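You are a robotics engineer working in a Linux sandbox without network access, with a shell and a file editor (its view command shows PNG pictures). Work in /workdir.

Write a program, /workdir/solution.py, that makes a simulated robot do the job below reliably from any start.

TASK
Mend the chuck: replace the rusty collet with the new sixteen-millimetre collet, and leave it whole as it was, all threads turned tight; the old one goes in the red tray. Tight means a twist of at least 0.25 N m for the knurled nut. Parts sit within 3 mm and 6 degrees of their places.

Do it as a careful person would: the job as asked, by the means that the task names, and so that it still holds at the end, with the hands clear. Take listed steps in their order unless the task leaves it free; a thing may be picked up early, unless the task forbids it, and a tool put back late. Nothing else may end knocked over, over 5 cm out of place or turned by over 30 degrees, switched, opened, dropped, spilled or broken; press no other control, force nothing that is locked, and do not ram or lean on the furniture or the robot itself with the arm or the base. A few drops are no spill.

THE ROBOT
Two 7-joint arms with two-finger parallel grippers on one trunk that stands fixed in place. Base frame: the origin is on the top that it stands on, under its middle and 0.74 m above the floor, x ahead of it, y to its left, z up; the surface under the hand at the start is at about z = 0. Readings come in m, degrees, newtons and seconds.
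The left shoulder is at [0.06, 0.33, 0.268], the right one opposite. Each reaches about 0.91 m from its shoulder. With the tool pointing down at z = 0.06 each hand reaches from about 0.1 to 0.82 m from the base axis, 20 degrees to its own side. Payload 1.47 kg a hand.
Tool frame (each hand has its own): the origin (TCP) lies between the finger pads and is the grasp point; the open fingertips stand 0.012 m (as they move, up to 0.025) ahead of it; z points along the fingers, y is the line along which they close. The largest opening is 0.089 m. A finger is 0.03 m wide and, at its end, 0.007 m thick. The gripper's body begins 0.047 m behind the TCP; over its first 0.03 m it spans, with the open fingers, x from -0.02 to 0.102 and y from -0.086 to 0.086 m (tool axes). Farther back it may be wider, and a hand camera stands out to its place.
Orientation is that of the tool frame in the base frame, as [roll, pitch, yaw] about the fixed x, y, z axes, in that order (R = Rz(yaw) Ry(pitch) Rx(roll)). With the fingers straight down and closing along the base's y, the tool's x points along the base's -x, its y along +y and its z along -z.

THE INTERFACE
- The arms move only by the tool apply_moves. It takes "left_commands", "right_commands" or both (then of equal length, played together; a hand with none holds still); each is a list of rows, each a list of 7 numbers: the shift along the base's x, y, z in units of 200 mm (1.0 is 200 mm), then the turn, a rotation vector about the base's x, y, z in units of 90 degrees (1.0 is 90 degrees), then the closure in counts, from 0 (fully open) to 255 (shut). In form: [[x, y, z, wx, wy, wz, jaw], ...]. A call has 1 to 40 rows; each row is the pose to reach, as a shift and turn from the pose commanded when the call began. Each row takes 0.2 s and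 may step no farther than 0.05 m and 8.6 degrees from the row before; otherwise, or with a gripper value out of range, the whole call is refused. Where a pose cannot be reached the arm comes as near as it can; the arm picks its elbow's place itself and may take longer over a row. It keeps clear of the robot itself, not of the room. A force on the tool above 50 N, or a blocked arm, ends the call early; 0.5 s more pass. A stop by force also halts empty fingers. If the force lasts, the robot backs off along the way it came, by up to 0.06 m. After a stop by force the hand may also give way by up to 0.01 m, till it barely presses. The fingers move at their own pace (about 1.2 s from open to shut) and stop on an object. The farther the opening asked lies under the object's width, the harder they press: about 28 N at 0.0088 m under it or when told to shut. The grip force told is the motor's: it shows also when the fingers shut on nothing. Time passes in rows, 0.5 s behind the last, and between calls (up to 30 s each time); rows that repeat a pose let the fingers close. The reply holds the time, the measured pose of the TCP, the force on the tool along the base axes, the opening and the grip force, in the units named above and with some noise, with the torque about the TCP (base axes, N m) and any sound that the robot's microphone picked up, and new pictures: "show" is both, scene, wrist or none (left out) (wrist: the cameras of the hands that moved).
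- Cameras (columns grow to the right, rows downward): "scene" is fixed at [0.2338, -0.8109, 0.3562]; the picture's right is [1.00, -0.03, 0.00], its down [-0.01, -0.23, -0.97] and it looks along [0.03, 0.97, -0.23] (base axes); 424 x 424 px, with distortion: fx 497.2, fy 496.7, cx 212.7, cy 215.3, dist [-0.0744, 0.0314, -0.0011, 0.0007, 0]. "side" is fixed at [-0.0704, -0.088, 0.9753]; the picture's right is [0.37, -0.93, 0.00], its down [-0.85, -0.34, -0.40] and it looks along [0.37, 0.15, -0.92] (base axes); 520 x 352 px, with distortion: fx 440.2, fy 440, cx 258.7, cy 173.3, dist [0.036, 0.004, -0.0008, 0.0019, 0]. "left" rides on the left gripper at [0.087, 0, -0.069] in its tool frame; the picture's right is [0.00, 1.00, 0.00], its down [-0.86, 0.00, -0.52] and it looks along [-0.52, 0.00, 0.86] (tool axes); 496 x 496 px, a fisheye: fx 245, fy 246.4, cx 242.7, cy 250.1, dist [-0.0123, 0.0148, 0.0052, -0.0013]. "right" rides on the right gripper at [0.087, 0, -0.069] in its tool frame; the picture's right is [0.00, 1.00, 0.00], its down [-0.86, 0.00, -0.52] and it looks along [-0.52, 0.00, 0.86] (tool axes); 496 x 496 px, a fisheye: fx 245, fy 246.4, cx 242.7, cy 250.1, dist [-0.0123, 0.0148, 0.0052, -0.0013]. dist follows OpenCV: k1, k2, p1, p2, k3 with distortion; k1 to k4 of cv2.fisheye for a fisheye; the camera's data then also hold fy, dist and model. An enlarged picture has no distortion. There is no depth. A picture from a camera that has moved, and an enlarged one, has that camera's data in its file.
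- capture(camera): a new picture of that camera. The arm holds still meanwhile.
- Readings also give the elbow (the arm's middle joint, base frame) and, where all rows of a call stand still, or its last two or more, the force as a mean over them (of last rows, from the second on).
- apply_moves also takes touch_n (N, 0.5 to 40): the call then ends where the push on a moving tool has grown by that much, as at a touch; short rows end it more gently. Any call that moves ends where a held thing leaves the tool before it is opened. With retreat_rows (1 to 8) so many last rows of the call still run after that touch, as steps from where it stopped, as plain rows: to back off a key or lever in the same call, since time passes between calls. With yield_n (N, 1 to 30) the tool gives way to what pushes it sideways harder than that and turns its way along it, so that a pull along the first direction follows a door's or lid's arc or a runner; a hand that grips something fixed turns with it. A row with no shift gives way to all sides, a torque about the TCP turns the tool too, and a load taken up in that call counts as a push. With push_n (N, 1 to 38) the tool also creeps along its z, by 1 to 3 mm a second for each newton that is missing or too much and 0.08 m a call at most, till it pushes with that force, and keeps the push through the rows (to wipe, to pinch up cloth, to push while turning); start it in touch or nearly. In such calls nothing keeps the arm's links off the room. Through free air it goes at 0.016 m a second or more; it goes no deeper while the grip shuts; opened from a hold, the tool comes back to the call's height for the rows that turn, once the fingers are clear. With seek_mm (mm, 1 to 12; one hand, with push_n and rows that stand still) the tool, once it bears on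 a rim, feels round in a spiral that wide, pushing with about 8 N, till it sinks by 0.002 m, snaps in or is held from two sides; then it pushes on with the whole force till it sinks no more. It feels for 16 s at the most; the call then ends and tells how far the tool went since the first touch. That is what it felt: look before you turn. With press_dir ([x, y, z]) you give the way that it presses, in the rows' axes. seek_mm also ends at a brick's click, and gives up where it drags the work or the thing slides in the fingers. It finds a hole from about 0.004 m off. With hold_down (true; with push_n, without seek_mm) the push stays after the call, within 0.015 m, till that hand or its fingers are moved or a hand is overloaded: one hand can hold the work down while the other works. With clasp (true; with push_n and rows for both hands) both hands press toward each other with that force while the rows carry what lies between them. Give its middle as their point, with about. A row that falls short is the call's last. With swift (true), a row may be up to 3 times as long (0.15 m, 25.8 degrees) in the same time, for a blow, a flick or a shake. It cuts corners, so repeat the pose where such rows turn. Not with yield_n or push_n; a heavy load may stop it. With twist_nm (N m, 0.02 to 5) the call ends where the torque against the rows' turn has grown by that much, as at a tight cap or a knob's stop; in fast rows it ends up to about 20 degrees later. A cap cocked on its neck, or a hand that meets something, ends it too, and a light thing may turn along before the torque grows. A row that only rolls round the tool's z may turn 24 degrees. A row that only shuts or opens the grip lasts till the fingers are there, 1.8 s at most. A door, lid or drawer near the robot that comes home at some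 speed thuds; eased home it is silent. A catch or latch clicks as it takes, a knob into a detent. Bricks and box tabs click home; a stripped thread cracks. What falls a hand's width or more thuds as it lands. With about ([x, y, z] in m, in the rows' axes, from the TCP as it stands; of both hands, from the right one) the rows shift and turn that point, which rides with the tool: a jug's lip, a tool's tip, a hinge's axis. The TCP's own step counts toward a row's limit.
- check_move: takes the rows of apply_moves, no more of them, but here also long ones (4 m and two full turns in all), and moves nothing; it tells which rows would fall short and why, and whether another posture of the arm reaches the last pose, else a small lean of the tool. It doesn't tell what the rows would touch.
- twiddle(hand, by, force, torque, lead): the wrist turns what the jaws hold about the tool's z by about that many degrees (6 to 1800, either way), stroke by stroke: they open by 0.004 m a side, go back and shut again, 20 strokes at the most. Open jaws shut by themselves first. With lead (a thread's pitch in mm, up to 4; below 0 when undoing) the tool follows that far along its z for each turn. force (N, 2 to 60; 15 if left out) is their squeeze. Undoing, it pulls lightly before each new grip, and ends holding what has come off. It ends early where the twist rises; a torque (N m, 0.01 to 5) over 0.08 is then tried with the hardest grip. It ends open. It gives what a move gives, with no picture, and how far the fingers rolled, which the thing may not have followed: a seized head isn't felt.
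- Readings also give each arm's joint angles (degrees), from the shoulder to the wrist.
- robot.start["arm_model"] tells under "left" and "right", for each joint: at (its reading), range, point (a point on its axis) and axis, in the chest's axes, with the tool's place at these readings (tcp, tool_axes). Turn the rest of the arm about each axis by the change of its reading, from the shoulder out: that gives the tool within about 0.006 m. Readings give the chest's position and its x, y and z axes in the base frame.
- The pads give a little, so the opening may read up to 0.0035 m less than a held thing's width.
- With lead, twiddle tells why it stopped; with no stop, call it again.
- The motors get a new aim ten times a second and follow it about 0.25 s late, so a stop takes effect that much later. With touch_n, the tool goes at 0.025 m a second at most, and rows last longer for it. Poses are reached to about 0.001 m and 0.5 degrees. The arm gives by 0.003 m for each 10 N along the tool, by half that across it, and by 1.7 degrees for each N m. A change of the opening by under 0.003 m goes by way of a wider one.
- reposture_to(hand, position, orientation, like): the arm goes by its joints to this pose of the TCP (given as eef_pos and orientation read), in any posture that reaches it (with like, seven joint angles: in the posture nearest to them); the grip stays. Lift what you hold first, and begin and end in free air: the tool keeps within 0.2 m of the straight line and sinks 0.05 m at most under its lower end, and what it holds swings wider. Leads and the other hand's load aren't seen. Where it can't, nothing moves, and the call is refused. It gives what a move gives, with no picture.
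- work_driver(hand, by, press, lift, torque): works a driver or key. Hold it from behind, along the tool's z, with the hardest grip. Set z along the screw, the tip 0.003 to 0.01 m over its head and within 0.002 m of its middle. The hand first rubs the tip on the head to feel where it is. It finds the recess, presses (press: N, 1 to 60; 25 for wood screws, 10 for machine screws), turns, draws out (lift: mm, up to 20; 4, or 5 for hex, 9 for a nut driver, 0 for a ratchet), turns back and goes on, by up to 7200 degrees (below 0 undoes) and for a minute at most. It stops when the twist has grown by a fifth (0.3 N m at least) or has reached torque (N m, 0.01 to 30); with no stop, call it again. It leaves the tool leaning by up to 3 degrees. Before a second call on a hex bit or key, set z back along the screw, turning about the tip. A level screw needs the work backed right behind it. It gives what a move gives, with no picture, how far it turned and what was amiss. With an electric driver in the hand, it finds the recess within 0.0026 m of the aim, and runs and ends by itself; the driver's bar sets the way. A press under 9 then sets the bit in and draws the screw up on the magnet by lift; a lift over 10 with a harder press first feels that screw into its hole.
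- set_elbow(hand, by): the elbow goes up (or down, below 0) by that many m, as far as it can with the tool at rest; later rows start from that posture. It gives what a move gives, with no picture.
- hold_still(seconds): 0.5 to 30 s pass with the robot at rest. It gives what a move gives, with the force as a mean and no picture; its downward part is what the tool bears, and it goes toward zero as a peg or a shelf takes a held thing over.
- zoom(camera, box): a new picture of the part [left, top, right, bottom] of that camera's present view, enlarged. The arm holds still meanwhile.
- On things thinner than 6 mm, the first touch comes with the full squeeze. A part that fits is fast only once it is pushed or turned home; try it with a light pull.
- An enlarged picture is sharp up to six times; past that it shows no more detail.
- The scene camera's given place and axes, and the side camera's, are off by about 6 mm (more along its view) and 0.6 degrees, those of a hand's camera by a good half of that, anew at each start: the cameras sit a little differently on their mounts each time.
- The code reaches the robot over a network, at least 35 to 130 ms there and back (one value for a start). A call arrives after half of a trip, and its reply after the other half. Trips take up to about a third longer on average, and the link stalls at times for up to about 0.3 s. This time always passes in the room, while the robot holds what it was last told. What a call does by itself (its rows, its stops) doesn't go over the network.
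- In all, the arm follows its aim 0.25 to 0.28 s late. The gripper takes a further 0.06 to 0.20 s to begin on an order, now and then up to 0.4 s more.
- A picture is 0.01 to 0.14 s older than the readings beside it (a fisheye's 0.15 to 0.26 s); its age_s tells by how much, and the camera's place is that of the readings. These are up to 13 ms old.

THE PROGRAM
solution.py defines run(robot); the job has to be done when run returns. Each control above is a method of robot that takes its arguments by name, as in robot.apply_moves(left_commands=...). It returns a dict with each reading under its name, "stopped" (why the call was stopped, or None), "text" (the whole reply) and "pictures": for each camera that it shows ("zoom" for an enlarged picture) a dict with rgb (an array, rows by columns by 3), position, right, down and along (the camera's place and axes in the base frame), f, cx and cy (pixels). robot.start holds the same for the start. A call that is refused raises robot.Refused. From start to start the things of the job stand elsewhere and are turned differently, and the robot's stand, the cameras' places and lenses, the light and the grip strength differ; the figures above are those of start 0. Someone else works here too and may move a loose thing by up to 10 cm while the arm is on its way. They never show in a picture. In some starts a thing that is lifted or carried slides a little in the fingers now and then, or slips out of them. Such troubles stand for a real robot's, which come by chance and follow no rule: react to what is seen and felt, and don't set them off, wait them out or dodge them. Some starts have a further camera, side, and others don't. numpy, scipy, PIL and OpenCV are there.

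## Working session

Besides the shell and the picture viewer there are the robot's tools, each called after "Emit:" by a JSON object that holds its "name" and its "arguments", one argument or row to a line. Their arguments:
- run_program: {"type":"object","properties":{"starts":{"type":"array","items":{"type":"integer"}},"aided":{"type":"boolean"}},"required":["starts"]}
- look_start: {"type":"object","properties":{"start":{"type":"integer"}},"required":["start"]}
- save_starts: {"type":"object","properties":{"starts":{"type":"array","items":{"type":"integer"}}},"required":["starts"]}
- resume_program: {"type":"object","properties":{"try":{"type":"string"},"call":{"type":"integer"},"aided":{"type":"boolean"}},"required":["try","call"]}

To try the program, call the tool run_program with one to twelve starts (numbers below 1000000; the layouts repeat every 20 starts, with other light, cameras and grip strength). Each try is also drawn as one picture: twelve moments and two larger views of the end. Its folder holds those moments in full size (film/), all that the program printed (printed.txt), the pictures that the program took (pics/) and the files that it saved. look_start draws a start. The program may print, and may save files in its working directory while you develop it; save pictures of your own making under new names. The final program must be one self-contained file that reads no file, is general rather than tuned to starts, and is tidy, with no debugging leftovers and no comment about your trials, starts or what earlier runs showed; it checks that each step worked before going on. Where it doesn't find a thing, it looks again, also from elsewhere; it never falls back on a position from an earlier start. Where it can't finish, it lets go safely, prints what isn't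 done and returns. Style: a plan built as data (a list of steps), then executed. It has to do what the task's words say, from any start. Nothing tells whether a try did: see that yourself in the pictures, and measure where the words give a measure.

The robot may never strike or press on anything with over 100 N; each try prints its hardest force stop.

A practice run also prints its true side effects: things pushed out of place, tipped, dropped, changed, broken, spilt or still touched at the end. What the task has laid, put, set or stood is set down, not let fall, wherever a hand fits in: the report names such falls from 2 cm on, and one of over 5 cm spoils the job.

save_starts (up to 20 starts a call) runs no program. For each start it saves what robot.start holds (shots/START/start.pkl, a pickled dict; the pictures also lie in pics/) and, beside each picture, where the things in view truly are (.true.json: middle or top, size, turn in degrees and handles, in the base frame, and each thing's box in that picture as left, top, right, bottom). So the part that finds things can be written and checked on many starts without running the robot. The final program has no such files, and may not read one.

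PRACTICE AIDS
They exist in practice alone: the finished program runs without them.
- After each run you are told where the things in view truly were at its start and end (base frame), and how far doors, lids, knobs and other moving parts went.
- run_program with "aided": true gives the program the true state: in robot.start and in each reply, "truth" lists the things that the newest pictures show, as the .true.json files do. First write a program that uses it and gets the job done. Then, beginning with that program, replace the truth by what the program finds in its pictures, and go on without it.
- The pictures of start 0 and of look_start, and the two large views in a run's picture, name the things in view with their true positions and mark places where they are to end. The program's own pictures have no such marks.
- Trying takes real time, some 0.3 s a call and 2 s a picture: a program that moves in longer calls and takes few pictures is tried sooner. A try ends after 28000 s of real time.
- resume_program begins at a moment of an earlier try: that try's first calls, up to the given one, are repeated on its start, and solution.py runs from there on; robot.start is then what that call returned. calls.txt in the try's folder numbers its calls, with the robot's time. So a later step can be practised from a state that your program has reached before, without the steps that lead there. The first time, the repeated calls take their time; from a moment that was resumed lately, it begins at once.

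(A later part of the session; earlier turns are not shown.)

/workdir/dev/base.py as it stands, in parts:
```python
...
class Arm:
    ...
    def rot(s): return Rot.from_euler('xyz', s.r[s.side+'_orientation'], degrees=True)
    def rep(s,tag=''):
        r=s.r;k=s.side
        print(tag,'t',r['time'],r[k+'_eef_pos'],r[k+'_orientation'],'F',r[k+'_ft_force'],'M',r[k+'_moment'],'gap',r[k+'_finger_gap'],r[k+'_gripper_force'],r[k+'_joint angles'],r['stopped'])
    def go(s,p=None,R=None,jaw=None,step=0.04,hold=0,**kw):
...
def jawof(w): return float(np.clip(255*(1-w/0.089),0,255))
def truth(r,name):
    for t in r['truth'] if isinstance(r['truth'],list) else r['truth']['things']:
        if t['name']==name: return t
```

Emit:
{"name": "run_program", "arguments": {
  "starts": [8,11,4,1],
  "aided": true
}}

```text
start 8: the program ran to its end; ended at 15 s after 23 calls; force stops 0; side effects: none; picture: runs/008_start8/film.png
truly, at the start (base frame, m): sixteen-millimetre collet middle [0.05, -0.209, 0.021], turned 44.0 degrees; knurled nut middle [0.209, 0.06, 0.083], turned -135.0 degrees; rusty collet middle [0.209, 0.06, 0.072], turned -135.0 degrees; red tray top [0.378, 0.389, 0.004], turned -130.0 degrees; collet leaflet middle [0.522, 0.037, 0.133], turned -125.0 degrees; scrap tray middle [0.378, 0.389, 0.016], turned -130.0 degrees; four-millimetre collet middle [0.192, -0.065, 0.029], turned -110.0 degrees
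truly, at the end (base frame, m): sixteen-millimetre collet middle [0.05, -0.209, 0.021], turned 44.0 degrees; knurled nut middle [0.209, 0.06, 0.083], turned -135.0 degrees; rusty collet middle [0.209, 0.06, 0.072], turned -135.0 degrees; red tray top [0.378, 0.389, 0.004], turned -130.0 degrees; collet leaflet middle [0.522, 0.037, 0.133], turned -125.0 degrees; four-millimetre collet middle [0.192, -0.065, 0.029], turned -110.0 degrees; ten-millimetre collet middle [0.173, -0.116, 0.029], turned -93.0 degrees; collet block middle [0.17, -0.114, 0.01], turned -110.0 degrees
-179.2, -0.2, -178.1] F [0.0, 0.3, -0.4] M [0.03, -0.04, -0.04] gap 0.0887 0.1 [39.3, -54.6, -41.4, 126.0, -33.9, 99.1, -175.6] stopped in row 7 (right hand): the arm was blocked (forearm on something outside); the commanded pose is now the measured one
go t 11.7 [0.3585, 0.0, 0.3612] [179.8, 0.2, -179.9] F [-0.9, -0.4, 0.2] M [0.01, 0.0, 0.01] gap 0.0889 0.0 [-78.1, -78.9, 45.8, 94.4, 70.6, 131.6, 175.6] None
go t 13.4 [0.3232, 0.0013, 0.2918] [-179.8, 0.2, -179.9] F [-0.1, 0.5, 0.1] M [0.02, -0.01, 0.0] gap 0.0889 0.0 [-91.7, -107.0, 26.2, 109.3, 89.5, 154.8, 169.6] None
L -135 left hand would fall short: row 1, 2, 3, 4 (row 1: the arm would meet the robot's body; short by 0.048 m and 67.0 degrees; no clear posture reaches the last pose from here; it does with the tool turned by [-11.0, -11.0, 0.0] degrees about the base axes)
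L -90 left hand would fall short: row 1, 2, 3, 4 (row 1: the arm would meet the robot's body; short by 0.048 m and 46.0 degrees; no clear posture reaches the last pose from here; it does with the tool turned by [-15.0, 0.0, 0.0] degrees about the base axes)
L -45 left hand would fall short: row 1, 2, 3, 4 (row 1: the arm would meet the robot's body; short by 0.048 m and 23.0 degrees; no clear posture reaches the last pose from here; it does with the tool turned by [-11.0, -11.0, 0.0] degrees about the base axes)
L 0 left hand would fall short: row 1, 2, 3, 4 (row 1: the arm would meet the robot's body; short by 0.048 m and 0.0 degrees; no clear posture reaches the last pose from here)
L 45 left hand would fall short: row 1, 2, 3, 4 (row 1: the arm would meet the robot's body; short by 0.048 m and 22.0 degrees; no clear posture reaches the last pose from here; it does with the tool turned by [-30.0, 0.0, 0.0] degrees about the base axes)
L 90 left hand would fall short: row 1, 2, 3, 4 (row 1: the arm would meet the robot's body; short by 0.048 m and 44.0 degrees; no clear posture reaches the last pose from here; it does with the tool turned by [-30.0, 0.0, 0.0] degrees about the base axes)
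L 135 left hand would fall short: row 1, 2, 3, 4 (row 1: the arm would meet the robot's body; short by 0.048 m and 67.0 degrees; no clear posture reaches the last pose from here; it does with the tool turned by [-11.0, -11.0, 0.0] degrees about the base axes)
L 180 left hand would fall short: row 1, 2, 3, 4 (row 1: the arm would meet the robot's body; short by 0.048 m and 90.0 degrees; no clear posture reaches the last pose from here)
T1 18:11:42

start 11: the program ran to its end; ended at 19 s after 24 calls; force stops 0; side effects: none; picture: runs/008_start11/film.png
truly, at the start (base frame, m): sixteen-millimetre collet middle [0.173, -0.483, 0.021], turned -90.0 degrees; knurled nut middle [0.205, -0.16, 0.083], turned -90.0 degrees; rusty collet middle [0.205, -0.16, 0.072], turned -90.0 degrees; red tray top [0.175, 0.23, 0.004], turned -93.0 degrees; collet leaflet middle [0.471, -0.189, 0.133], turned -85.0 degrees; four-millimetre collet middle [0.301, -0.29, 0.029], turned -106.0 degrees
truly, at the end (base frame, m): sixteen-millimetre collet middle [0.173, -0.483, 0.021], turned -90.0 degrees; knurled nut middle [0.205, -0.16, 0.083], turned -90.0 degrees; rusty collet middle [0.205, -0.16, 0.072], turned -90.0 degrees; red tray top [0.175, 0.23, 0.004], turned -93.0 degrees; collet leaflet middle [0.471, -0.189, 0.133], turned -85.0 degrees; scrap tray middle [0.175, 0.23, 0.016], turned -93.0 degrees; four-millimetre collet middle [0.301, -0.29, 0.029], turned -106.0 degrees; ten-millimetre collet middle [0.286, -0.342, 0.029], turned -89.0 degrees; collet block middle [0.282, -0.341, 0.01], turned -106.0 degrees
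hand would fall short: row 2, 3, 4 (row 2: joint 2, 7 at its end (1 is at the shoulder); short by 0.13 m and 41.0 degrees; another posture of the arm reaches the last pose)
R -90 right hand would fall short: row 3, 4 (row 3: the arm would meet the robot's body; short by 0.033 m and 0.0 degrees; another posture of the arm reaches the last pose)
R -45 right hand would fall short: row 4 (row 4: the arm would meet the robot's body; short by 0.028 m and 0.0 degrees; another posture of the arm reaches the last pose)
R 0 every row is in reach
R 45 every row is in reach
R 90 every row is in reach
R 135 every row is in reach
R 180 every row is in reach
go t 14.0 [0.3032, -0.6008, 0.3592] [180.0, 0.0, -180.0] F [-0.4, -0.3, 0.8] M [0.04, 0.0, 0.0] gap 0.0889 0.1 [-56.0, -22.0, 6.3, 117.0, 2.3, 84.9, 129.5] None
go t 17.4 [0.3587, 0.0021, 0.3623] [-180.0, 0.0, 180.0] F [0.0, -0.6, 0.7] M [0.03, -0.01, -0.01] gap 0.0887 0.0 [50.6, -6.5, -2.7, 102.1, -0.3, 84.4, -132.1] None
go t 18.8 [0.2994, 0.0006, 0.2501] [-180.0, 0.1, 179.9] F [0.3, -0.4, 0.3] M [-0.02, 0.01, -0.02] gap 0.0887 0.1 [52.5, -12.7, 1.4, 126.7, 0.3, 66.0, -126.3] None
L -135 left hand would fall short: row 2, 3, 4 (row 2: joint 1, 7 at its end (1 is at the shoulder); short by 0.357 m and 49.0 degrees; no clear posture reaches the last pose from here)
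L -90 left hand would fall short: row 2, 3, 4 (row 2: joint 7 at its end (1 is at the shoulder); short by 0.166 m and 16.0 degrees; no clear posture reaches the last pose from here)
L -45 left hand would fall short: row 2, 3, 4 (row 2: the arm is stretched; short by 0.163 m and 8.0 degrees; no clear posture reaches the last pose from here)
L 0 left hand would fall short: row 2, 3, 4 (row 2: the arm is stretched; short by 0.162 m and 0.0 degrees; no clear posture reaches the last pose from here)
L 45 left hand would fall short: row 2, 3, 4 (row 2: the arm is stretched; short by 0.163 m and 8.0 degrees; no clear posture reaches the last pose from here)
L 90 left hand would fall short: row 2, 3, 4 (row 2: the arm is stretched; short by 0.164 m and 16.0 degrees; no clear posture reaches the last pose from here)
L 135 left hand would fall short: row 2, 3, 4 (row 2: the arm is stretched; short by 0.162 m and 22.0 degrees; no clear posture reaches the last pose from here)
L 180 left hand would fall short: row 2, 3, 4 (row 2: joint 7 at its end (1 is at the shoulder); short by 0.175 m and 98.0 degrees; no clear posture reaches the last pose from here)
T1 18:11:45

start 4: the program ran to its end; ended at 19 s after 24 calls; force stops 0; side effects: none; picture: runs/008_start4/film.png
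truly, at the start (base frame, m): sixteen-millimetre collet middle [0.197, -0.4, 0.021], turned 55.0 degrees; knurled nut middle [0.305, -0.11, 0.083], turned -90.0 degrees; rusty collet middle [0.305, -0.11, 0.072], turned -90.0 degrees; red tray top [0.198, 0.15, 0.004], turned -104.0 degrees; collet leaflet middle [0.566, -0.047, 0.133], turned -91.0 degrees; four-millimetre collet middle [0.417, -0.218, 0.029], turned -90.0 degrees; ten-millimetre collet middle [0.417, -0.272, 0.029], turned -73.0 degrees; scrap tray middle [0.198, 0.15, 0.016], turned -104.0 degrees; collet block middle [0.413, -0.272, 0.01], turned -90.0 degrees
truly, at the end (base frame, m): sixteen-millimetre collet middle [0.197, -0.4, 0.021], turned 55.0 degrees; knurled nut middle [0.305, -0.11, 0.083], turned -90.0 degrees; rusty collet middle [0.305, -0.11, 0.072], turned -90.0 degrees; red tray top [0.198, 0.15, 0.004], turned -104.0 degrees; scrap tray middle [0.198, 0.15, 0.016], turned -104.0 degrees; collet leaflet middle [0.566, -0.047, 0.133], turned -91.0 degrees; four-millimetre collet middle [0.417, -0.218, 0.029], turned -90.0 degrees; ten-millimetre collet middle [0.417, -0.272, 0.029], turned -73.0 degrees; collet block middle [0.413, -0.272, 0.01], turned -90.0 degrees
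4: joint 2, 4 at its end (1 is at the shoulder); short by 0.021 m and 0.0 degrees; another posture of the arm reaches the last pose)
R 90 right hand would fall short: row 4 (row 4: joint 2, 4 at its end (1 is at the shoulder); short by 0.028 m and 0.0 degrees; another posture of the arm reaches the last pose)
R 135 right hand would fall short: row 4 (row 4: joint 2, 4 at its end (1 is at the shoulder); short by 0.021 m and 0.0 degrees; another posture of the arm reaches the last pose)
R 180 right hand would fall short: row 4 (row 4: joint 2, 4 at its end (1 is at the shoulder); short by 0.026 m and 0.0 degrees; another posture of the arm reaches the last pose)
go t 13.2 [0.2982, -0.5994, 0.3595] [179.9, 0.0, 180.0] F [1.2, -0.2, -0.6] M [-0.02, -0.01, -0.03] gap 0.0889 0.3 [-68.8, -23.7, 15.7, 117.5, 6.3, 85.5, 125.1] None
go t 16.9 [0.3592, 0.0014, 0.3587] [180.0, 0.0, -180.0] F [0.0, -0.1, 0.5] M [-0.02, -0.03, -0.04] gap 0.0891 0.1 [50.5, -6.4, -2.6, 102.5, -0.3, 83.9, -132.1] None
go t 18.3 [0.3008, -0.0012, 0.2504] [180.0, 0.1, -180.0] F [-0.5, 0.3, -0.3] M [0.01, 0.04, 0.02] gap 0.0891 0.1 [52.4, -12.3, 1.5, 126.3, 0.3, 66.0, -126.3] None
L -135 left hand would fall short: row 2, 3, 4 (row 2: joint 1, 7 at its end (1 is at the shoulder); short by 0.27 m and 46.0 degrees; no clear posture reaches the last pose from here)
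L -90 left hand would fall short: row 2, 3, 4 (row 2: joint 7 at its end (1 is at the shoulder); short by 0.083 m and 10.0 degrees; no clear posture reaches the last pose from here)
L -45 left hand would fall short: row 2, 3, 4 (row 2: the arm is stretched; short by 0.078 m and 5.0 degrees; no clear posture reaches the last pose from here)
L 0 left hand would fall short: row 2, 3, 4 (row 2: the arm is stretched; short by 0.074 m and 0.0 degrees; no clear posture reaches the last pose from here)
L 45 left hand would fall short: row 2, 3, 4 (row 2: the arm is stretched; short by 0.077 m and 5.0 degrees; no clear posture reaches the last pose from here)
L 90 left hand would fall short: row 2, 3, 4 (row 2: the arm is stretched; short by 0.075 m and 8.0 degrees; no clear posture reaches the last pose from here)
L 135 left hand would fall short: row 2, 3, 4 (row 2: the arm is stretched; short by 0.074 m and 13.0 degrees; no clear posture reaches the last pose from here)
L 180 left hand would fall short: row 2, 3, 4 (row 2: the arm is stretched; short by 0.076 m and 16.0 degrees; no clear posture reaches the last pose from here)
T1 18:11:50

start 1: the program ran to its end; ended at 16 s after 23 calls; force stops 0; side effects: none; picture: runs/008_start1/film.png
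truly, at the start (base frame, m): sixteen-millimetre collet middle [0.202, -0.197, 0.021], turned 70.0 degrees; knurled nut middle [0.305, -0.16, 0.083], turned -90.0 degrees; rusty collet middle [0.305, -0.16, 0.072], turned -90.0 degrees; red tray top [0.357, 0.235, 0.004], turned -121.0 degrees; four-millimetre collet middle [0.223, -0.298, 0.029], turned -106.0 degrees; ten-millimetre collet middle [0.208, -0.35, 0.029], turned -89.0 degrees; scrap tray middle [0.357, 0.235, 0.016], turned -121.0 degrees; collet leaflet middle [0.527, -0.179, 0.133], turned -97.0 degrees; collet block middle [0.204, -0.348, 0.01], turned -106.0 degrees
truly, at the end (base frame, m): sixteen-millimetre collet middle [0.202, -0.197, 0.021], turned 70.0 degrees; knurled nut middle [0.305, -0.16, 0.083], turned -90.0 degrees; rusty collet middle [0.305, -0.16, 0.072], turned -90.0 degrees; red tray top [0.357, 0.235, 0.004], turned -121.0 degrees; collet leaflet middle [0.527, -0.179, 0.133], turned -97.0 degrees; scrap tray middle [0.357, 0.235, 0.016], turned -121.0 degrees; four-millimetre collet middle [0.223, -0.298, 0.029], turned -106.0 degrees; ten-millimetre collet middle [0.208, -0.35, 0.029], turned -89.0 degrees; collet block middle [0.204, -0.348, 0.01], turned -106.0 degrees
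 t 1.0 [0.3315, -0.3224, 0.3605] [180.0, 0.0, -179.9] F [-0.8, -0.6, -0.3] M [-0.01, 0.01, -0.01] gap 0.0888 0.1 [64.0, -54.6, -33.6, 127.0, -27.4, 101.2, -142.8] None
go t 2.0 [0.388, 0.0582, 0.3596] [-180.0, 0.0, -179.9] F [0.0, 0.7, -0.8] M [0.0, 0.0, 0.01] gap 0.0888 0.0 [32.3, -10.0, 6.5, 106.1, 1.2, 83.9, -141.3] None
go t 5.4 [0.3003, 0.3921, 0.3579] [180.0, -0.2, 179.8] F [-0.5, 0.3, -0.7] M [-0.01, 0.0, 0.0] gap 0.0888 0.0 [34.0, -52.9, -26.3, 130.6, -20.9, 98.8, -166.0] stopped in row 9 (left hand): the arm was blocked (forearm on something outside); the commanded pose is now the measured one
go t 6.4 [0.3604, -0.2978, 0.3001] [-179.9, -0.2, -179.9] F [-0.1, -0.5, -0.1] M [0.0, -0.05, 0.02] gap 0.0888 0.1 [66.2, -50.9, -40.1, 134.0, -30.0, 89.6, -141.4] None
R -135 every row is in reach
R -90 every row is in reach
R -45 every row is in reach
R 0 every row is in reach
R 45 every row is in reach
R 90 every row is in reach
R 135 right hand would fall short: row 2, 3, 4 (row 2: joint 2, 7 at its end (1 is at the shoulder); short by 0.087 m and 38.0 degrees; another posture of the arm reaches the last pose)
R 180 right hand would fall short: row 2, 3, 4 (row 2: the arm would meet the robot's body; short by 0.153 m and 89.0 degrees; another posture of the arm reaches the last pose)
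go t 9.3 [0.2994, -0.6032, 0.3593] [179.7, 0.1, -180.0] F [-0.5, -0.5, -0.2] M [-0.01, 0.04, -0.04] gap 0.0888 0.2 [60.6, -75.3, -44.8, 110.1, -54.8, 123.7, -172.1] None
go t 12.7 [0.359, 0.0007, 0.3609] [-179.9, -0.2, 179.9] F [0.8, -0.2, 0.3] M [0.02, 0.0, 0.02] gap 0.0888 0.2 [53.5, -6.2, -5.5, 101.9, -0.4, 84.4, -132.0] None
go t 14.9 [0.3018, -0.0013, 0.2488] [180.0, -0.3, 179.9] F [-0.4, 0.0, -0.9] M [0.02, -0.04, 0.03] gap 0.0888 0.0 [55.2, -12.0, -1.4, 126.2, -0.1, 65.9, -126.2] None
L -135 left hand would fall short: row 2, 3, 4 (row 2: joint 1, 7 at its end (1 is at the shoulder); short by 0.1 m and 33.0 degrees; another posture of the arm reaches the last pose)
L -90 left hand would fall short: row 2, 3, 4 (row 2: joint 1 at its end (1 is at the shoulder); short by 0.069 m and 16.0 degrees; another posture of the arm reaches the last pose)
L -45 every row is in reach
L 0 every row is in reach
L 45 every row is in reach
L 90 every row is in reach
L 135 every row is in reach
L 180 left hand would fall short: row 2, 3, 4 (row 2: joint 7 at its end (1 is at the shoulder); short by 0.058 m and 77.0 degrees; another posture of the arm reaches the last pose)
T1 18:11:40
```

```bash
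cd /workdir; for d in runs/008* runs/009* runs/010* runs/011*; do echo == $d; grep -v '^go' $d/printed.txt | cut -c1-420; done
```

```text
== runs/008_start1
T0 18:11:16
[ 0.202 -0.197  0.021]
R -135 every row is in reach
R -90 every row is in reach
R -45 every row is in reach
R 0 every row is in reach
R 45 every row is in reach
R 90 every row is in reach
R 135 right hand would fall short: row 2, 3, 4 (row 2: joint 2, 7 at its end (1 is at the shoulder); short by 0.087 m and 38.0 degrees; another posture of the arm reaches the last pose)
R 180 right hand would fall short: row 2, 3, 4 (row 2: the arm would meet the robot's body; short by 0.153 m and 89.0 degrees; another posture of the arm reaches the last pose)
L -135 left hand would fall short: row 2, 3, 4 (row 2: joint 1, 7 at its end (1 is at the shoulder); short by 0.1 m and 33.0 degrees; another posture of the arm reaches the last pose)
L -90 left hand would fall short: row 2, 3, 4 (row 2: joint 1 at its end (1 is at the shoulder); short by 0.069 m and 16.0 degrees; another posture of the arm reaches the last pose)
L -45 every row is in reach
L 0 every row is in reach
L 45 every row is in reach
L 90 every row is in reach
L 135 every row is in reach
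L 180 left hand would fall short: row 2, 3, 4 (row 2: joint 7 at its end (1 is at the shoulder); short by 0.058 m and 77.0 degrees; another posture of the arm reaches the last pose)
T1 18:11:40
== runs/008_start11
T0 18:11:14
[ 0.173 -0.483  0.021]
R -135 right hand would fall short: row 2, 3, 4 (row 2: joint 2, 7 at its end (1 is at the shoulder); short by 0.13 m and 41.0 degrees; another posture of the arm reaches the last pose)
R -90 right hand would fall short: row 3, 4 (row 3: the arm would meet the robot's body; short by 0.033 m and 0.0 degrees; another posture of the arm reaches the last pose)
R -45 right hand would fall short: row 4 (row 4: the arm would meet the robot's body; short by 0.028 m and 0.0 degrees; another posture of the arm reaches the last pose)
R 0 every row is in reach
R 45 every row is in reach
R 90 every row is in reach
R 135 every row is in reach
R 180 every row is in reach
L -135 left hand would fall short: row 2, 3, 4 (row 2: joint 1, 7 at its end (1 is at the shoulder); short by 0.357 m and 49.0 degrees; no clear posture reaches the last pose from here)
L -90 left hand would fall short: row 2, 3, 4 (row 2: joint 7 at its end (1 is at the shoulder); short by 0.166 m and 16.0 degrees; no clear posture reaches the last pose from here)
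L -45 left hand would fall short: row 2, 3, 4 (row 2: the arm is stretched; short by 0.163 m and 8.0 degrees; no clear posture reaches the last pose from here)
L 0 left hand would fall short: row 2, 3, 4 (row 2: the arm is stretched; short by 0.162 m and 0.0 degrees; no clear posture reaches the last pose from here)
L 45 left hand would fall short: row 2, 3, 4 (row 2: the arm is stretched; short by 0.163 m and 8.0 degrees; no clear posture reaches the last pose from here)
L 90 left hand would fall short: row 2, 3, 4 (row 2: the arm is stretched; short by 0.164 m and 16.0 degrees; no clear posture reaches the last pose from here)
L 135 left hand would fall short: row 2, 3, 4 (row 2: the arm is stretched; short by 0.162 m and 22.0 degrees; no clear posture reaches the last pose from here)
L 180 left hand would fall short: row 2, 3, 4 (row 2: joint 7 at its end (1 is at the shoulder); short by 0.175 m and 98.0 degrees; no clear posture reaches the last pose from here)
T1 18:11:45
== runs/008_start4
T0 18:11:17
[ 0.197 -0.4    0.021]
R -135 right hand would fall short: row 2, 3, 4 (row 2: the arm would meet the robot's body; short by 0.115 m and 50.0 degrees; another posture of the arm reaches the last pose)
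R -90 right hand would fall short: row 2, 3, 4 (row 2: joint 2, 7 at its end (1 is at the shoulder); short by 0.008 m and 3.0 degrees; another posture of the arm reaches the last pose)
R -45 right hand would fall short: row 3, 4 (row 3: the arm would meet the robot's body; short by 0.054 m and 0.0 degrees; no clear posture reaches the last pose from here; it does with the tool turned by [0.0, 15.0, 0.0] degrees about the base axes)
R 0 right hand would fall short: row 3, 4 (row 3: the arm would meet the robot's body; short by 0.006 m and 0.0 degrees; no clear posture reaches the last pose from here; it does with the tool turned by [0.0, 15.0, 0.0] degrees about the base axes)
R 45 right hand would fall short: row 4 (row 4: joint 2, 4 at its end (1 is at the shoulder); short by 0.021 m and 0.0 degrees; another posture of the arm reaches the last pose)
R 90 right hand would fall short: row 4 (row 4: joint 2, 4 at its end (1 is at the shoulder); short by 0.028 m and 0.0 degrees; another posture of the arm reaches the last pose)
R 135 right hand would fall short: row 4 (row 4: joint 2, 4 at its end (1 is at the shoulder); short by 0.021 m and 0.0 degrees; another posture of the arm reaches the last pose)
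R 180 right hand would fall short: row 4 (row 4: joint 2, 4 at its end (1 is at the shoulder); short by 0.026 m and 0.0 degrees; another posture of the arm reaches the last pose)
L -135 left hand would fall short: row 2, 3, 4 (row 2: joint 1, 7 at its end (1 is at the shoulder); short by 0.27 m and 46.0 degrees; no clear posture reaches the last pose from here)
L -90 left hand would fall short: row 2, 3, 4 (row 2: joint 7 at its end (1 is at the shoulder); short by 0.083 m and 10.0 degrees; no clear posture reaches the last pose from here)
L -45 left hand would fall short: row 2, 3, 4 (row 2: the arm is stretched; short by 0.078 m and 5.0 degrees; no clear posture reaches the last pose from here)
L 0 left hand would fall short: row 2, 3, 4 (row 2: the arm is stretched; short by 0.074 m and 0.0 degrees; no clear posture reaches the last pose from here)
L 45 left hand would fall short: row 2, 3, 4 (row 2: the arm is stretched; short by 0.077 m and 5.0 degrees; no clear posture reaches the last pose from here)
L 90 left hand would fall short: row 2, 3, 4 (row 2: the arm is stretched; short by 0.075 m and 8.0 degrees; no clear posture reaches the last pose from here)
L 135 left hand would fall short: row 2, 3, 4 (row 2: the arm is stretched; short by 0.074 m and 13.0 degrees; no clear posture reaches the last pose from here)
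L 180 left hand would fall short: row 2, 3, 4 (row 2: the arm is stretched; short by 0.076 m and 16.0 degrees; no clear posture reaches the last pose from here)
T1 18:11:50
== runs/008_start8
T0 18:11:12
[ 0.05  -0.209  0.021]
R -135 right hand would fall short: row 3, 4 (row 3: the arm would meet the robot's body; short by 0.009 m and 0.0 degrees; another posture of the arm reaches the last pose)
R -90 right hand would fall short: row 4 (row 4: the arm would meet the robot's body; short by 0.134 m and 0.0 degrees; another posture of the arm reaches the last pose)
R -45 right hand would fall short: row 3, 4 (row 3: the arm would meet the robot's body; short by 0.101 m and 0.0 degrees; another posture of the arm reaches the last pose)
R 0 right hand would fall short: row 3, 4 (row 3: the arm would meet the robot's body; short by 0.086 m and 0.0 degrees; no clear posture reaches the last pose from here; it does with the tool turned by [-30.0, 0.0, 0.0] degrees about the base axes)
R 45 right hand would fall short: row 3, 4 (row 3: the arm would meet the robot's body; short by 0.147 m and 0.0 degrees; another posture of the arm reaches the last pose)
R 90 right hand would fall short: row 3, 4 (row 3: the arm would meet the robot's body; short by 0.096 m and 0.0 degrees; no clear posture reaches the last pose from here; it does with the tool turned by [-30.0, 0.0, 0.0] degrees about the base axes)
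R 135 right hand would fall short: row 2, 3, 4 (row 2: joint 2, 7 at its end (1 is at the shoulder); short by 0.081 m and 37.0 degrees; no clear posture reaches the last pose from here; it does with the tool turned by [-11.0, -11.0, 0.0] degrees about the base axes)
R 180 right hand would fall short: row 2, 3, 4 (row 2: the arm would meet the robot's body; short by 0.145 m and 88.0 degrees; no clear posture reaches the last pose from here; it does with the tool turned by [-30.0, 0.0, 0.0] degrees about the base axes)
L -135 left hand would fall short: row 1, 2, 3, 4 (row 1: the arm would meet the robot's body; short by 0.048 m and 67.0 degrees; no clear posture reaches the last pose from here; it does with the tool turned by [-11.0, -11.0, 0.0] degrees about the base axes)
L -90 left hand would fall short: row 1, 2, 3, 4 (row 1: the arm would meet the robot's body; short by 0.048 m and 46.0 degrees; no clear posture reaches the last pose from here; it does with the tool turned by [-15.0, 0.0, 0.0] degrees about the base axes)
L -45 left hand would fall short: row 1, 2, 3, 4 (row 1: the arm would meet the robot's body; short by 0.048 m and 23.0 degrees; no clear posture reaches the last pose from here; it does with the tool turned by [-11.0, -11.0, 0.0] degrees about the base axes)
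L 0 left hand would fall short: row 1, 2, 3, 4 (row 1: the arm would meet the robot's body; short by 0.048 m and 0.0 degrees; no clear posture reaches the last pose from here)
L 45 left hand would fall short: row 1, 2, 3, 4 (row 1: the arm would meet the robot's body; short by 0.048 m and 22.0 degrees; no clear posture reaches the last pose from here; it does with the tool turned by [-30.0, 0.0, 0.0] degrees about the base axes)
L 90 left hand would fall short: row 1, 2, 3, 4 (row 1: the arm would meet the robot's body; short by 0.048 m and 44.0 degrees; no clear posture reaches the last pose from here; it does with the tool turned by [-30.0, 0.0, 0.0] degrees about the base axes)
L 135 left hand would fall short: row 1, 2, 3, 4 (row 1: the arm would meet the robot's body; short by 0.048 m and 67.0 degrees; no clear posture reaches the last pose from here; it does with the tool turned by [-11.0, -11.0, 0.0] degrees about the base axes)
L 180 left hand would fall short: row 1, 2, 3, 4 (row 1: the arm would meet the robot's body; short by 0.048 m and 90.0 degrees; no clear posture reaches the last pose from here)
T1 18:11:42
== runs/009*
== runs/010*
== runs/011*grep: runs/009*/printed.txt: No such file or directory
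grep: runs/010*/printed.txt: No such file or directory
grep: runs/011*/printed.txt: No such file or directory
```

```bash
cd /workdir; for d in runs/008_start8 runs/008_start1; do echo == $d; grep '^go' $d/printed.txt | cut -c1-420; done; python3 - <<'E'
import pickle
for s in range(20):
    d=pickle.load(open(f'shots/{s}/start.pkl','rb'))
    print(s,d['left_eef_pos'],d['left_joint angles'],d['left_elbow'],'|',d['right_eef_pos'],d['right_joint angles'],d['right_elbow'], d['left_orientation'][2], d['right_orientation'][2])
E
ls runs/008_start1/film runs/008_start8/film
```

```text
== runs/008_start8
go t 0.8 [0.5065, -0.0555, 0.36] [-180.0, 0.0, -180.0] F [0.7, -0.1, 0.2] M [-0.01, 0.0, 0.0] gap 0.0887 0.0 [10.3, 10.7, 24.5, 83.1, -4.4, 87.1, -145.4] None
go t 1.9 [0.5004, 0.4125, 0.3607] [180.0, 0.1, -179.9] F [-1.0, 0.3, 0.4] M [-0.04, -0.02, 0.01] gap 0.0889 0.1 [-33.1, -6.1, 21.0, 101.4, 2.2, 84.2, 167.6] None
go t 3.8 [0.3006, 0.4006, 0.3603] [180.0, 0.1, -180.0] F [-0.3, 0.1, 0.8] M [-0.03, 0.03, -0.01] gap 0.0889 0.1 [-32.5, -44.7, 9.6, 131.3, 6.8, 92.8, 154.7] None
go t 6.0 [0.3603, -0.2997, 0.2982] [179.8, 0.1, 180.0] F [-0.4, 0.2, -0.8] M [0.05, 0.0, 0.03] gap 0.0887 0.2 [5.3, -35.2, 0.2, 136.8, 0.3, 78.3, -174.6] None
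go t 8.9 [0.3208, -0.4936, 0.3395] [-179.2, -0.2, -178.1] F [0.0, 0.3, -0.4] M [0.03, -0.04, -0.04] gap 0.0887 0.1 [39.3, -54.6, -41.4, 126.0, -33.9, 99.1, -175.6] stopped in row 7 (right hand): the arm was blocked (forearm on something outside); the commanded pose is now the measured one
go t 11.7 [0.3585, 0.0, 0.3612] [179.8, 0.2, -179.9] F [-0.9, -0.4, 0.2] M [0.01, 0.0, 0.01] gap 0.0889 0.0 [-78.1, -78.9, 45.8, 94.4, 70.6, 131.6, 175.6] None
go t 13.4 [0.3232, 0.0013, 0.2918] [-179.8, 0.2, -179.9] F [-0.1, 0.5, 0.1] M [0.02, -0.01, 0.0] gap 0.0889 0.0 [-91.7, -107.0, 26.2, 109.3, 89.5, 154.8, 169.6] None
== runs/008_start1
go t 1.0 [0.3315, -0.3224, 0.3605] [180.0, 0.0, -179.9] F [-0.8, -0.6, -0.3] M [-0.01, 0.01, -0.01] gap 0.0888 0.1 [64.0, -54.6, -33.6, 127.0, -27.4, 101.2, -142.8] None
go t 2.0 [0.388, 0.0582, 0.3596] [-180.0, 0.0, -179.9] F [0.0, 0.7, -0.8] M [0.0, 0.0, 0.01] gap 0.0888 0.0 [32.3, -10.0, 6.5, 106.1, 1.2, 83.9, -141.3] None
go t 5.4 [0.3003, 0.3921, 0.3579] [180.0, -0.2, 179.8] F [-0.5, 0.3, -0.7] M [-0.01, 0.0, 0.0] gap 0.0888 0.0 [34.0, -52.9, -26.3, 130.6, -20.9, 98.8, -166.0] stopped in row 9 (left hand): the arm was blocked (forearm on something outside); the commanded pose is now the measured one
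go t 6.4 [0.3604, -0.2978, 0.3001] [-179.9, -0.2, -179.9] F [-0.1, -0.5, -0.1] M [0.0, -0.05, 0.02] gap 0.0888 0.1 [66.2, -50.9, -40.1, 134.0, -30.0, 89.6, -141.4] None
go t 9.3 [0.2994, -0.6032, 0.3593] [179.7, 0.1, -180.0] F [-0.5, -0.5, -0.2] M [-0.01, 0.04, -0.04] gap 0.0888 0.2 [60.6, -75.3, -44.8, 110.1, -54.8, 123.7, -172.1] None
go t 12.7 [0.359, 0.0007, 0.3609] [-179.9, -0.2, 179.9] F [0.8, -0.2, 0.3] M [0.02, 0.0, 0.02] gap 0.0888 0.2 [53.5, -6.2, -5.5, 101.9, -0.4, 84.4, -132.0] None
go t 14.9 [0.3018, -0.0013, 0.2488] [180.0, -0.3, 179.9] F [-0.4, 0.0, -0.9] M [0.02, -0.04, 0.03] gap 0.0888 0.0 [55.2, -12.0, -1.4, 126.2, -0.1, 65.9, -126.2] None
0 [0.3807, 0.0922, 0.2972] [37.2, -15.4, -0.6, 121.5, -0.2, 73.9, -143.3] [0.0396, 0.3483, 0.5636] | [0.3791, -0.2651, 0.3464] [73.7, -44.6, -40.3, 123.3, -27.1, 93.2, -139.1] [0.0424, -0.5121, 0.5051] -179.9 -179.9
1 [0.3874, 0.0572, 0.3167] [32.5, -10.4, 6.7, 113.4, 1.2, 76.9, -141.2] [0.0535, 0.325, 0.5679] | [0.3321, -0.3226, 0.3555] [63.9, -55.1, -33.9, 127.9, -27.8, 100.6, -142.7] [-0.0082, -0.5357, 0.4706] -180.0 180.0
2 [0.3895, 0.0396, 0.3016] [32.0, -7.9, 8.7, 113.4, 1.2, 74.4, -139.7] [0.0659, 0.3183, 0.5647] | [0.3389, -0.1962, 0.3594] [63.1, -37.1, -25.2, 124.2, -14.9, 90.2, -137.5] [0.0171, -0.4666, 0.5327] 180.0 -180.0
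3 [0.3859, 0.0665, 0.3182] [46.4, -11.8, -6.6, 114.5, -1.4, 77.2, -139.8] [0.0582, 0.3367, 0.5666] | [0.3839, -0.2585, 0.3058] [73.2, -44.4, -42.8, 129.4, -28.5, 86.7, -138.5] [0.044, -0.5088, 0.5046] -179.9 -180.0
4 [0.4622, 0.0266, 0.3233] [27.8, 4.9, 9.7, 95.6, -0.8, 79.6, -142.3] [0.124, 0.2889, 0.5581] | [0.1007, -0.7284, 0.3278] [-83.6, -15.3, -0.5, 116.3, -0.1, 78.9, 95.9] [0.0558, -0.304, 0.5649] -180.0 -180.0
5 [0.3715, 0.1241, 0.3259] [61.0, -22.5, -22.4, 121.1, -8.5, 79.9, -138.4] [0.0461, 0.4009, 0.5581] | [0.3752, -0.2706, 0.3279] [72.2, -46.5, -40.6, 127.2, -28.2, 91.2, -139.1] [0.034, -0.5144, 0.4991] -179.9 -179.9
6 [0.3837, 0.078, 0.3293] [39.8, -13.4, -1.7, 114.3, -0.4, 79.1, -141.7] [0.048, 0.3419, 0.5661] | [0.3771, -0.2684, 0.3172] [72.0, -46.1, -41.3, 128.7, -28.5, 89.4, -139.0] [0.036, -0.5163, 0.4992] 180.0 -180.0
7 [0.462, 0.0302, 0.3698] [26.2, 5.4, 11.3, 87.4, -1.1, 87.2, -142.5] [0.1283, 0.2864, 0.5548] | [0.4859, -0.396, 0.3132] [-58.1, -13.6, 44.1, 112.8, 9.6, 77.2, 163.0] [0.074, -0.2823, 0.5632] -180.0 -180.0
8 [0.5015, 0.4131, 0.2855] [-33.4, -6.1, 21.6, 113.7, 2.3, 72.0, 167.4] [0.0833, 0.322, 0.5676] | [0.5066, -0.0552, 0.3442] [10.1, 10.2, 24.4, 86.3, -4.2, 84.3, -145.4] [0.1558, -0.2901, 0.5455] -180.0 -180.0
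9 [0.3681, 0.1338, 0.3403] [61.2, -24.2, -22.7, 119.9, -9.2, 82.6, -138.5] [0.0425, 0.4067, 0.5524] | [0.4266, -0.1795, 0.3113] [83.4, -27.5, -49.3, 119.0, -20.9, 80.4, -138.8] [0.0865, -0.4377, 0.5476] -180.0 180.0
10 [0.3286, 0.2129, 0.366] [60.8, -40.0, -23.8, 125.0, -15.0, 92.5, -138.5] [0.0015, 0.4745, 0.5223] | [0.3879, -0.0548, 0.3087] [36.9, -10.0, 2.8, 114.4, 0.5, 75.6, -140.4] [0.0596, -0.3272, 0.5668] -180.0 -180.0
11 [0.3911, -0.0173, 0.366] [42.4, 0.8, 4.0, 93.3, -0.1, 85.9, -133.6] [0.1025, 0.2893, 0.5582] | [0.0684, -0.7303, 0.3572] [-71.6, -15.4, -14.6, 111.2, -3.9, 83.8, 94.7] [0.0413, -0.3064, 0.5641] -180.0 -180.0
12 [0.3176, 0.0419, 0.3737] [44.3, -17.1, 3.2, 110.5, 1.0, 86.6, -132.7] [0.0329, 0.3544, 0.5638] | [0.3616, -0.2885, 0.3325] [70.2, -50.3, -39.0, 128.3, -29.0, 94.1, -139.4] [0.0223, -0.5271, 0.4883] -179.9 180.0
13 [0.4616, -0.0338, 0.2516] [37.4, 13.1, 5.3, 96.8, -1.3, 70.2, -136.9] [0.1471, 0.2505, 0.5425] | [0.4011, -0.4227, 0.3089] [-61.1, -31.6, 35.7, 126.6, 18.1, 80.5, 147.2] [0.0275, -0.2151, 0.5371] -180.0 -180.0
14 [0.3526, 0.535, 0.3755] [-54.9, -23.6, 15.1, 114.8, 6.0, 88.1, 138.8] [0.0296, 0.2636, 0.5559] | [0.3901, 0.0348, 0.3521] [42.1, 2.9, 6.0, 93.1, -0.3, 84.0, -131.9] [0.1086, -0.2805, 0.5587] -180.0 180.0
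15 [0.3617, 0.2887, 0.3435] [47.4, -39.4, -26.8, 127.7, -16.6, 88.6, -153.5] [-0.0252, 0.4562, 0.5272] | [0.3884, -0.0505, 0.2854] [36.0, -9.1, 4.1, 117.3, 0.7, 71.8, -140.2] [0.0607, -0.325, 0.5681] -180.0 180.0
16 [0.4088, 0.2169, 0.3181] [37.3, -22.8, -15.8, 123.6, -6.2, 78.5, -156.1] [0.0167, 0.3837, 0.5578] | [0.4121, -0.2104, 0.2747] [78.9, -33.9, -48.5, 128.4, -25.4, 76.9, -138.2] [0.0737, -0.4711, 0.5339] -179.9 180.0
17 [0.3188, -0.0305, 0.3782] [49.0, -5.9, 5.0, 98.8, 0.5, 87.1, -126.1] [0.0724, 0.3126, 0.5643] | [0.0829, -0.7297, 0.3559] [-86.1, -14.9, -0.6, 111.4, -0.2, 83.5, 93.4] [0.0585, -0.3029, 0.5659] 180.0 180.0
18 [0.3877, 0.0546, 0.3066] [32.5, -10.0, 6.9, 114.7, 1.2, 75.3, -141.0] [0.0595, 0.3216, 0.5652] | [0.4015, -0.3451, 0.3034] [60.9, -43.6, -45.4, 128.1, -29.5, 86.2, -153.2] [0.0072, -0.5011, 0.5073] 180.0 180.0
19 [0.383, 0.2597, 0.3198] [80.9, -49.2, -45.0, 126.7, -32.6, 92.2, -133.6] [0.0631, 0.5319, 0.4875] | [0.3787, -0.0999, 0.303] [47.9, -17.0, -10.5, 121.7, -3.2, 75.1, -141.3] [0.045, -0.3629, 0.558] -179.9 -180.0
runs/008_start1/film:
00_0s.png
01_0s.png
02_5s.png
03_5s.png
04_5s.png
05_5s.png
06_13s.png
07_13s.png
08_13s.png
09_13s.png
10_16s.png
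11_16s.png

runs/008_start8/film:
00_0s.png
01_0s.png
02_6s.png
03_6s.png
04_6s.png
05_6s.png
06_12s.png
07_12s.png
08_12s.png
09_12s.png
10_15s.png
11_15s.png
```

View /workdir/runs/008_start8/film.png

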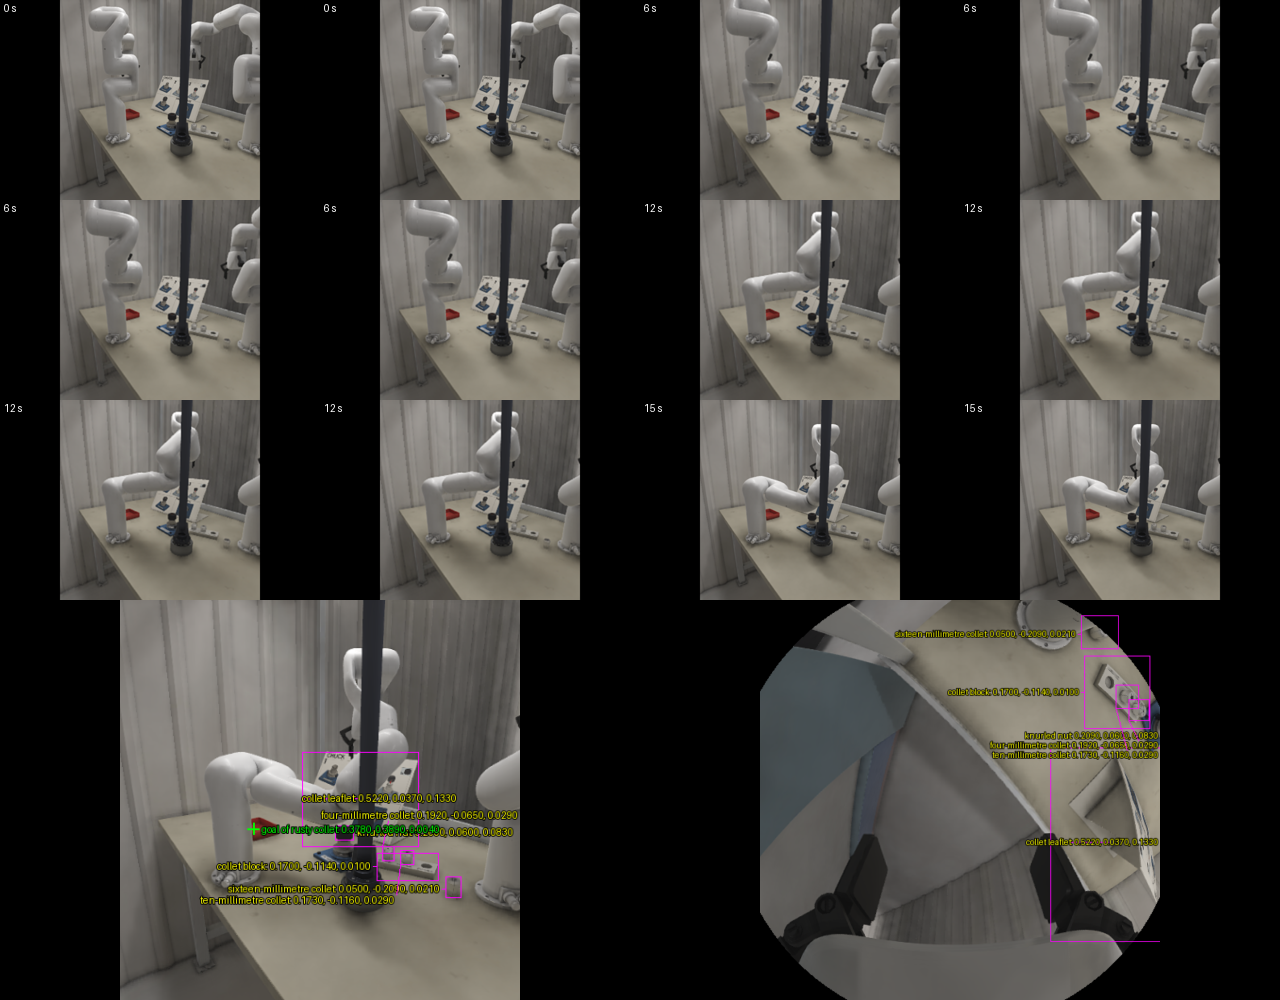

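```bash
cd /workdir; cat > dev/kin.py <<'E'
import numpy as np
from scipy.spatial.transform import Rotation as Rot
def turn(axis, angle):
    return Rot.from_rotvec(np.asarray(axis, float) * np.radians(angle)).as_matrix()
class Chain:
    def __init__(s, start, side):
        m=start['arm_model'][side]; C=np.array(start['chest axes']).T; o=np.array(start['chest position'])
        s.at=np.array(m['at']); s.range=np.array(m['range'])
        s.point=np.array(m['point'])@C.T+o; s.axis=np.array(m['axis'])@C.T; s.axis/=np.linalg.norm(s.axis,axis=1)[:,None]
        s.tcp=C@m['tcp']+o; s.R=C@np.array(m['tool_axes']).T
    def fk(s,q):
        Rs=Rot.from_rotvec(s.axis*np.radians(q-s.at)[:,None]).as_matrix()
        R=np.eye(3); t=np.zeros(3); P=[];A=[]
        for Ri,p,a in zip(Rs,s.point,s.axis):
            P.append(R@p+t); A.append(R@a)
            t=t+R@(p-Ri@p); R=R@Ri
        return R@s.tcp+t, R@s.R, np.array(P), np.array(A)
    def ik(s,p,R,q0):
        q=np.array(q0,float); free=[0,1,3,4,5,6]
        for _ in range(40):
            t,Rt,P,A=s.fk(q)
            e=np.r_[p-t,0.3*Rot.from_matrix(R@Rt.T).as_rotvec()]
            if np.abs(e).max()<2e-4: return q
            J=np.vstack([np.cross(A,t-P).T,0.3*A.T])[:,free]
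            d=np.degrees(np.linalg.solve(J.T@J+1e-4*np.eye(6),J.T@e))
            q[free]+=d*min(1,25/np.abs(d).max())
        return None
E
python3 - <<'E'
import sys,pickle; sys.path.insert(0,'dev')
from kin import *
np.set_printoptions(precision=3,suppress=True,linewidth=150)
d=pickle.load(open('shots/0/start.pkl','rb'))
for side in ['left','right']:
    c=Chain(d,side)
    for q in ([0,0,0,90,0,90,0],[30,0,0,90,0,90,0],[0,20,0,90,0,70,0],[0,0,0,90,0,90,30],[0,0,0,180,0,0,0]):
        t,R,P,A=c.fk(np.array(q,float)); print(side,q,t,'x',R[:,0],'z',R[:,2],'elbow',P[3],'wrist',P[5])
    for s in (4,8,13):
        e=pickle.load(open(f'shots/{s}/start.pkl','rb')); print(c.fk(np.array(e[side+'_joint angles']))[0]-e[side+'_eef_pos'])
E
```

```text
left [0, 0, 0, 90, 0, 90, 0] [0.531 0.33  0.392] x [ 1.  0. -0.] z [-0. -0. -1.] elbow [0.112 0.33  0.561] wrist [0.455 0.33  0.639]
left [30, 0, 0, 90, 0, 90, 0] [0.468 0.095 0.392] x [ 0.866 -0.5   -0.   ] z [-0.  0. -1.] elbow [0.105 0.304 0.561] wrist [0.402 0.133 0.639]
left [0, 20, 0, 90, 0, 70, 0] [0.634 0.33  0.234] x [ 1.  0. -0.] z [-0. -0. -1.] elbow [0.209 0.33  0.525] wrist [0.558 0.33  0.481]
left [0, 0, 0, 90, 0, 90, 30] [0.531 0.33  0.392] x [ 0.866  0.5   -0.   ] z [-0. -0. -1.] elbow [0.112 0.33  0.561] wrist [0.455 0.33  0.639]
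left [0, 0, 0, 180, 0, 0, 0] [ 0.266  0.33  -0.028] x [ 1.  0. -0.] z [-0.  0. -1.] elbow [0.112 0.33  0.561] wrist [0.19  0.33  0.219]
[-0.  0. -0.]
[-0.001  0.001 -0.   ]
[ 0.     0.001 -0.   ]
right [0, 0, 0, 90, 0, 90, 0] [ 0.531 -0.33   0.392] x [ 1.  0. -0.] z [-0.  0. -1.] elbow [ 0.113 -0.33   0.561] wrist [ 0.455 -0.33   0.639]
right [30, 0, 0, 90, 0, 90, 0] [ 0.468 -0.094  0.392] x [ 0.866  0.5   -0.   ] z [-0.  0. -1.] elbow [ 0.106 -0.304  0.561] wrist [ 0.402 -0.132  0.639]
right [0, 20, 0, 90, 0, 70, 0] [ 0.634 -0.33   0.234] x [ 1.  0. -0.] z [-0.  0. -1.] elbow [ 0.21  -0.33   0.525] wrist [ 0.558 -0.33   0.481]
right [0, 0, 0, 90, 0, 90, 30] [ 0.531 -0.33   0.392] x [ 0.866 -0.5   -0.   ] z [-0.  0. -1.] elbow [ 0.113 -0.33   0.561] wrist [ 0.455 -0.33   0.639]
right [0, 0, 0, 180, 0, 0, 0] [ 0.266 -0.33  -0.028] x [ 1.  0. -0.] z [-0. -0. -1.] elbow [ 0.113 -0.33   0.561] wrist [ 0.19  -0.33   0.219]
[ 0.    -0.     0.001]
[0.    0.001 0.001]
[ 0.     0.001 -0.   ]
```

```bash
cd /workdir; cat dev/base.py dev/kin.py > solution.py; cat >> solution.py <<'E'
import time
def extra(r): return [l for l in r['text'].split('\n') if not l.startswith(('left_','right_','chest','time'))]
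def tool(heading,lean=0):
    return (Rot.from_euler('z',heading,degrees=True)*Rot.from_euler('y',lean,degrees=True)*Rot.from_euler('x',180,degrees=True))
SH={'left':np.array([0.06,0.33]),'right':np.array([0.06,-0.33])}
def az(side,p): d=np.array(p[:2])-SH[side]; return np.degrees(np.arctan2(d[1],d[0]))
def post(A,p,off,lean=0):
    c=Chain(A.robot.start,A.side); sg=1 if A.side=='right' else -1
    a=az(A.side,p); R=tool(a+off,lean)
    q=c.ik(np.array(p),R.as_matrix(),[sg*a,0,0,130,0,50,-sg*off])
    print('like',np.round(q,1))
    A.r=A.robot.reposture_to(hand=A.side,position=[float(x) for x in p],orientation=[float(x) for x in R.as_euler('xyz',degrees=True)],like=[float(x) for x in q])
    A.rep('post'); print(extra(A.r))
def roll(A,deg,dz,step=22,**kw):
    n=int(np.ceil(abs(deg)/step))
    rows=[[0,0,dz*(i+1)/n/0.2,0,0,deg*(i+1)/n/90,A.jaw] for i in range(n)]
    A.r=A.robot.apply_moves(**{A.side+'_commands':rows},**kw); A.rep('roll')
def run(robot):
    L=Arm(robot,'left'); A=Arm(robot,'right')
    c=np.array(truth(robot.start,'knurled nut')['centre']); print(c)
    if c[0]<0.26: A,L=L,A
    post(L,[0.38,SH[L.side][1],0.5],90*np.sign(L.rot().as_matrix()[1,0]-0.001+0*1) if 0 else (100 if (L.r[L.side+'_joint angles'][6]<0)==(L.side=='right') else -100))
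    A.r=L.r
    post(A,[c[0],c[1],0.3],-135)
    A.go([c[0],c[1],0.11],jaw=jawof(0.062),hold=2)
    A.go([c[0],c[1],0.094],hold=2)
    A.r=robot.set_elbow(hand=A.side,by=0.2); A.rep('elbow'); print(extra(A.r))
    for k in range(5):
        A.go(jaw=255)
        if k==0:
            for j in range(5): roll(A,4,0)
            roll(A,250,0.0011)
        else: roll(A,270,0.0011)
        print(truth(A.r,'knurled nut'))
        A.r=robot.apply_moves(**{A.side+'_commands':[[0,0,0.0015/0.2,0,0,0,255]]*3}); A.rep('pull'); print(truth(A.r,'knurled nut'),extra(A.r))
        A.r=robot.apply_moves(**{A.side+'_commands':[[0,0,-0.0015/0.2,0,0,0,255]]}); A.rep('back')
        A.go(jaw=jawof(0.06))
        roll(A,-270,0); print(truth(A.r,'knurled nut'))
    print(time.strftime('%X'))
E
```

```text
(no output)
```

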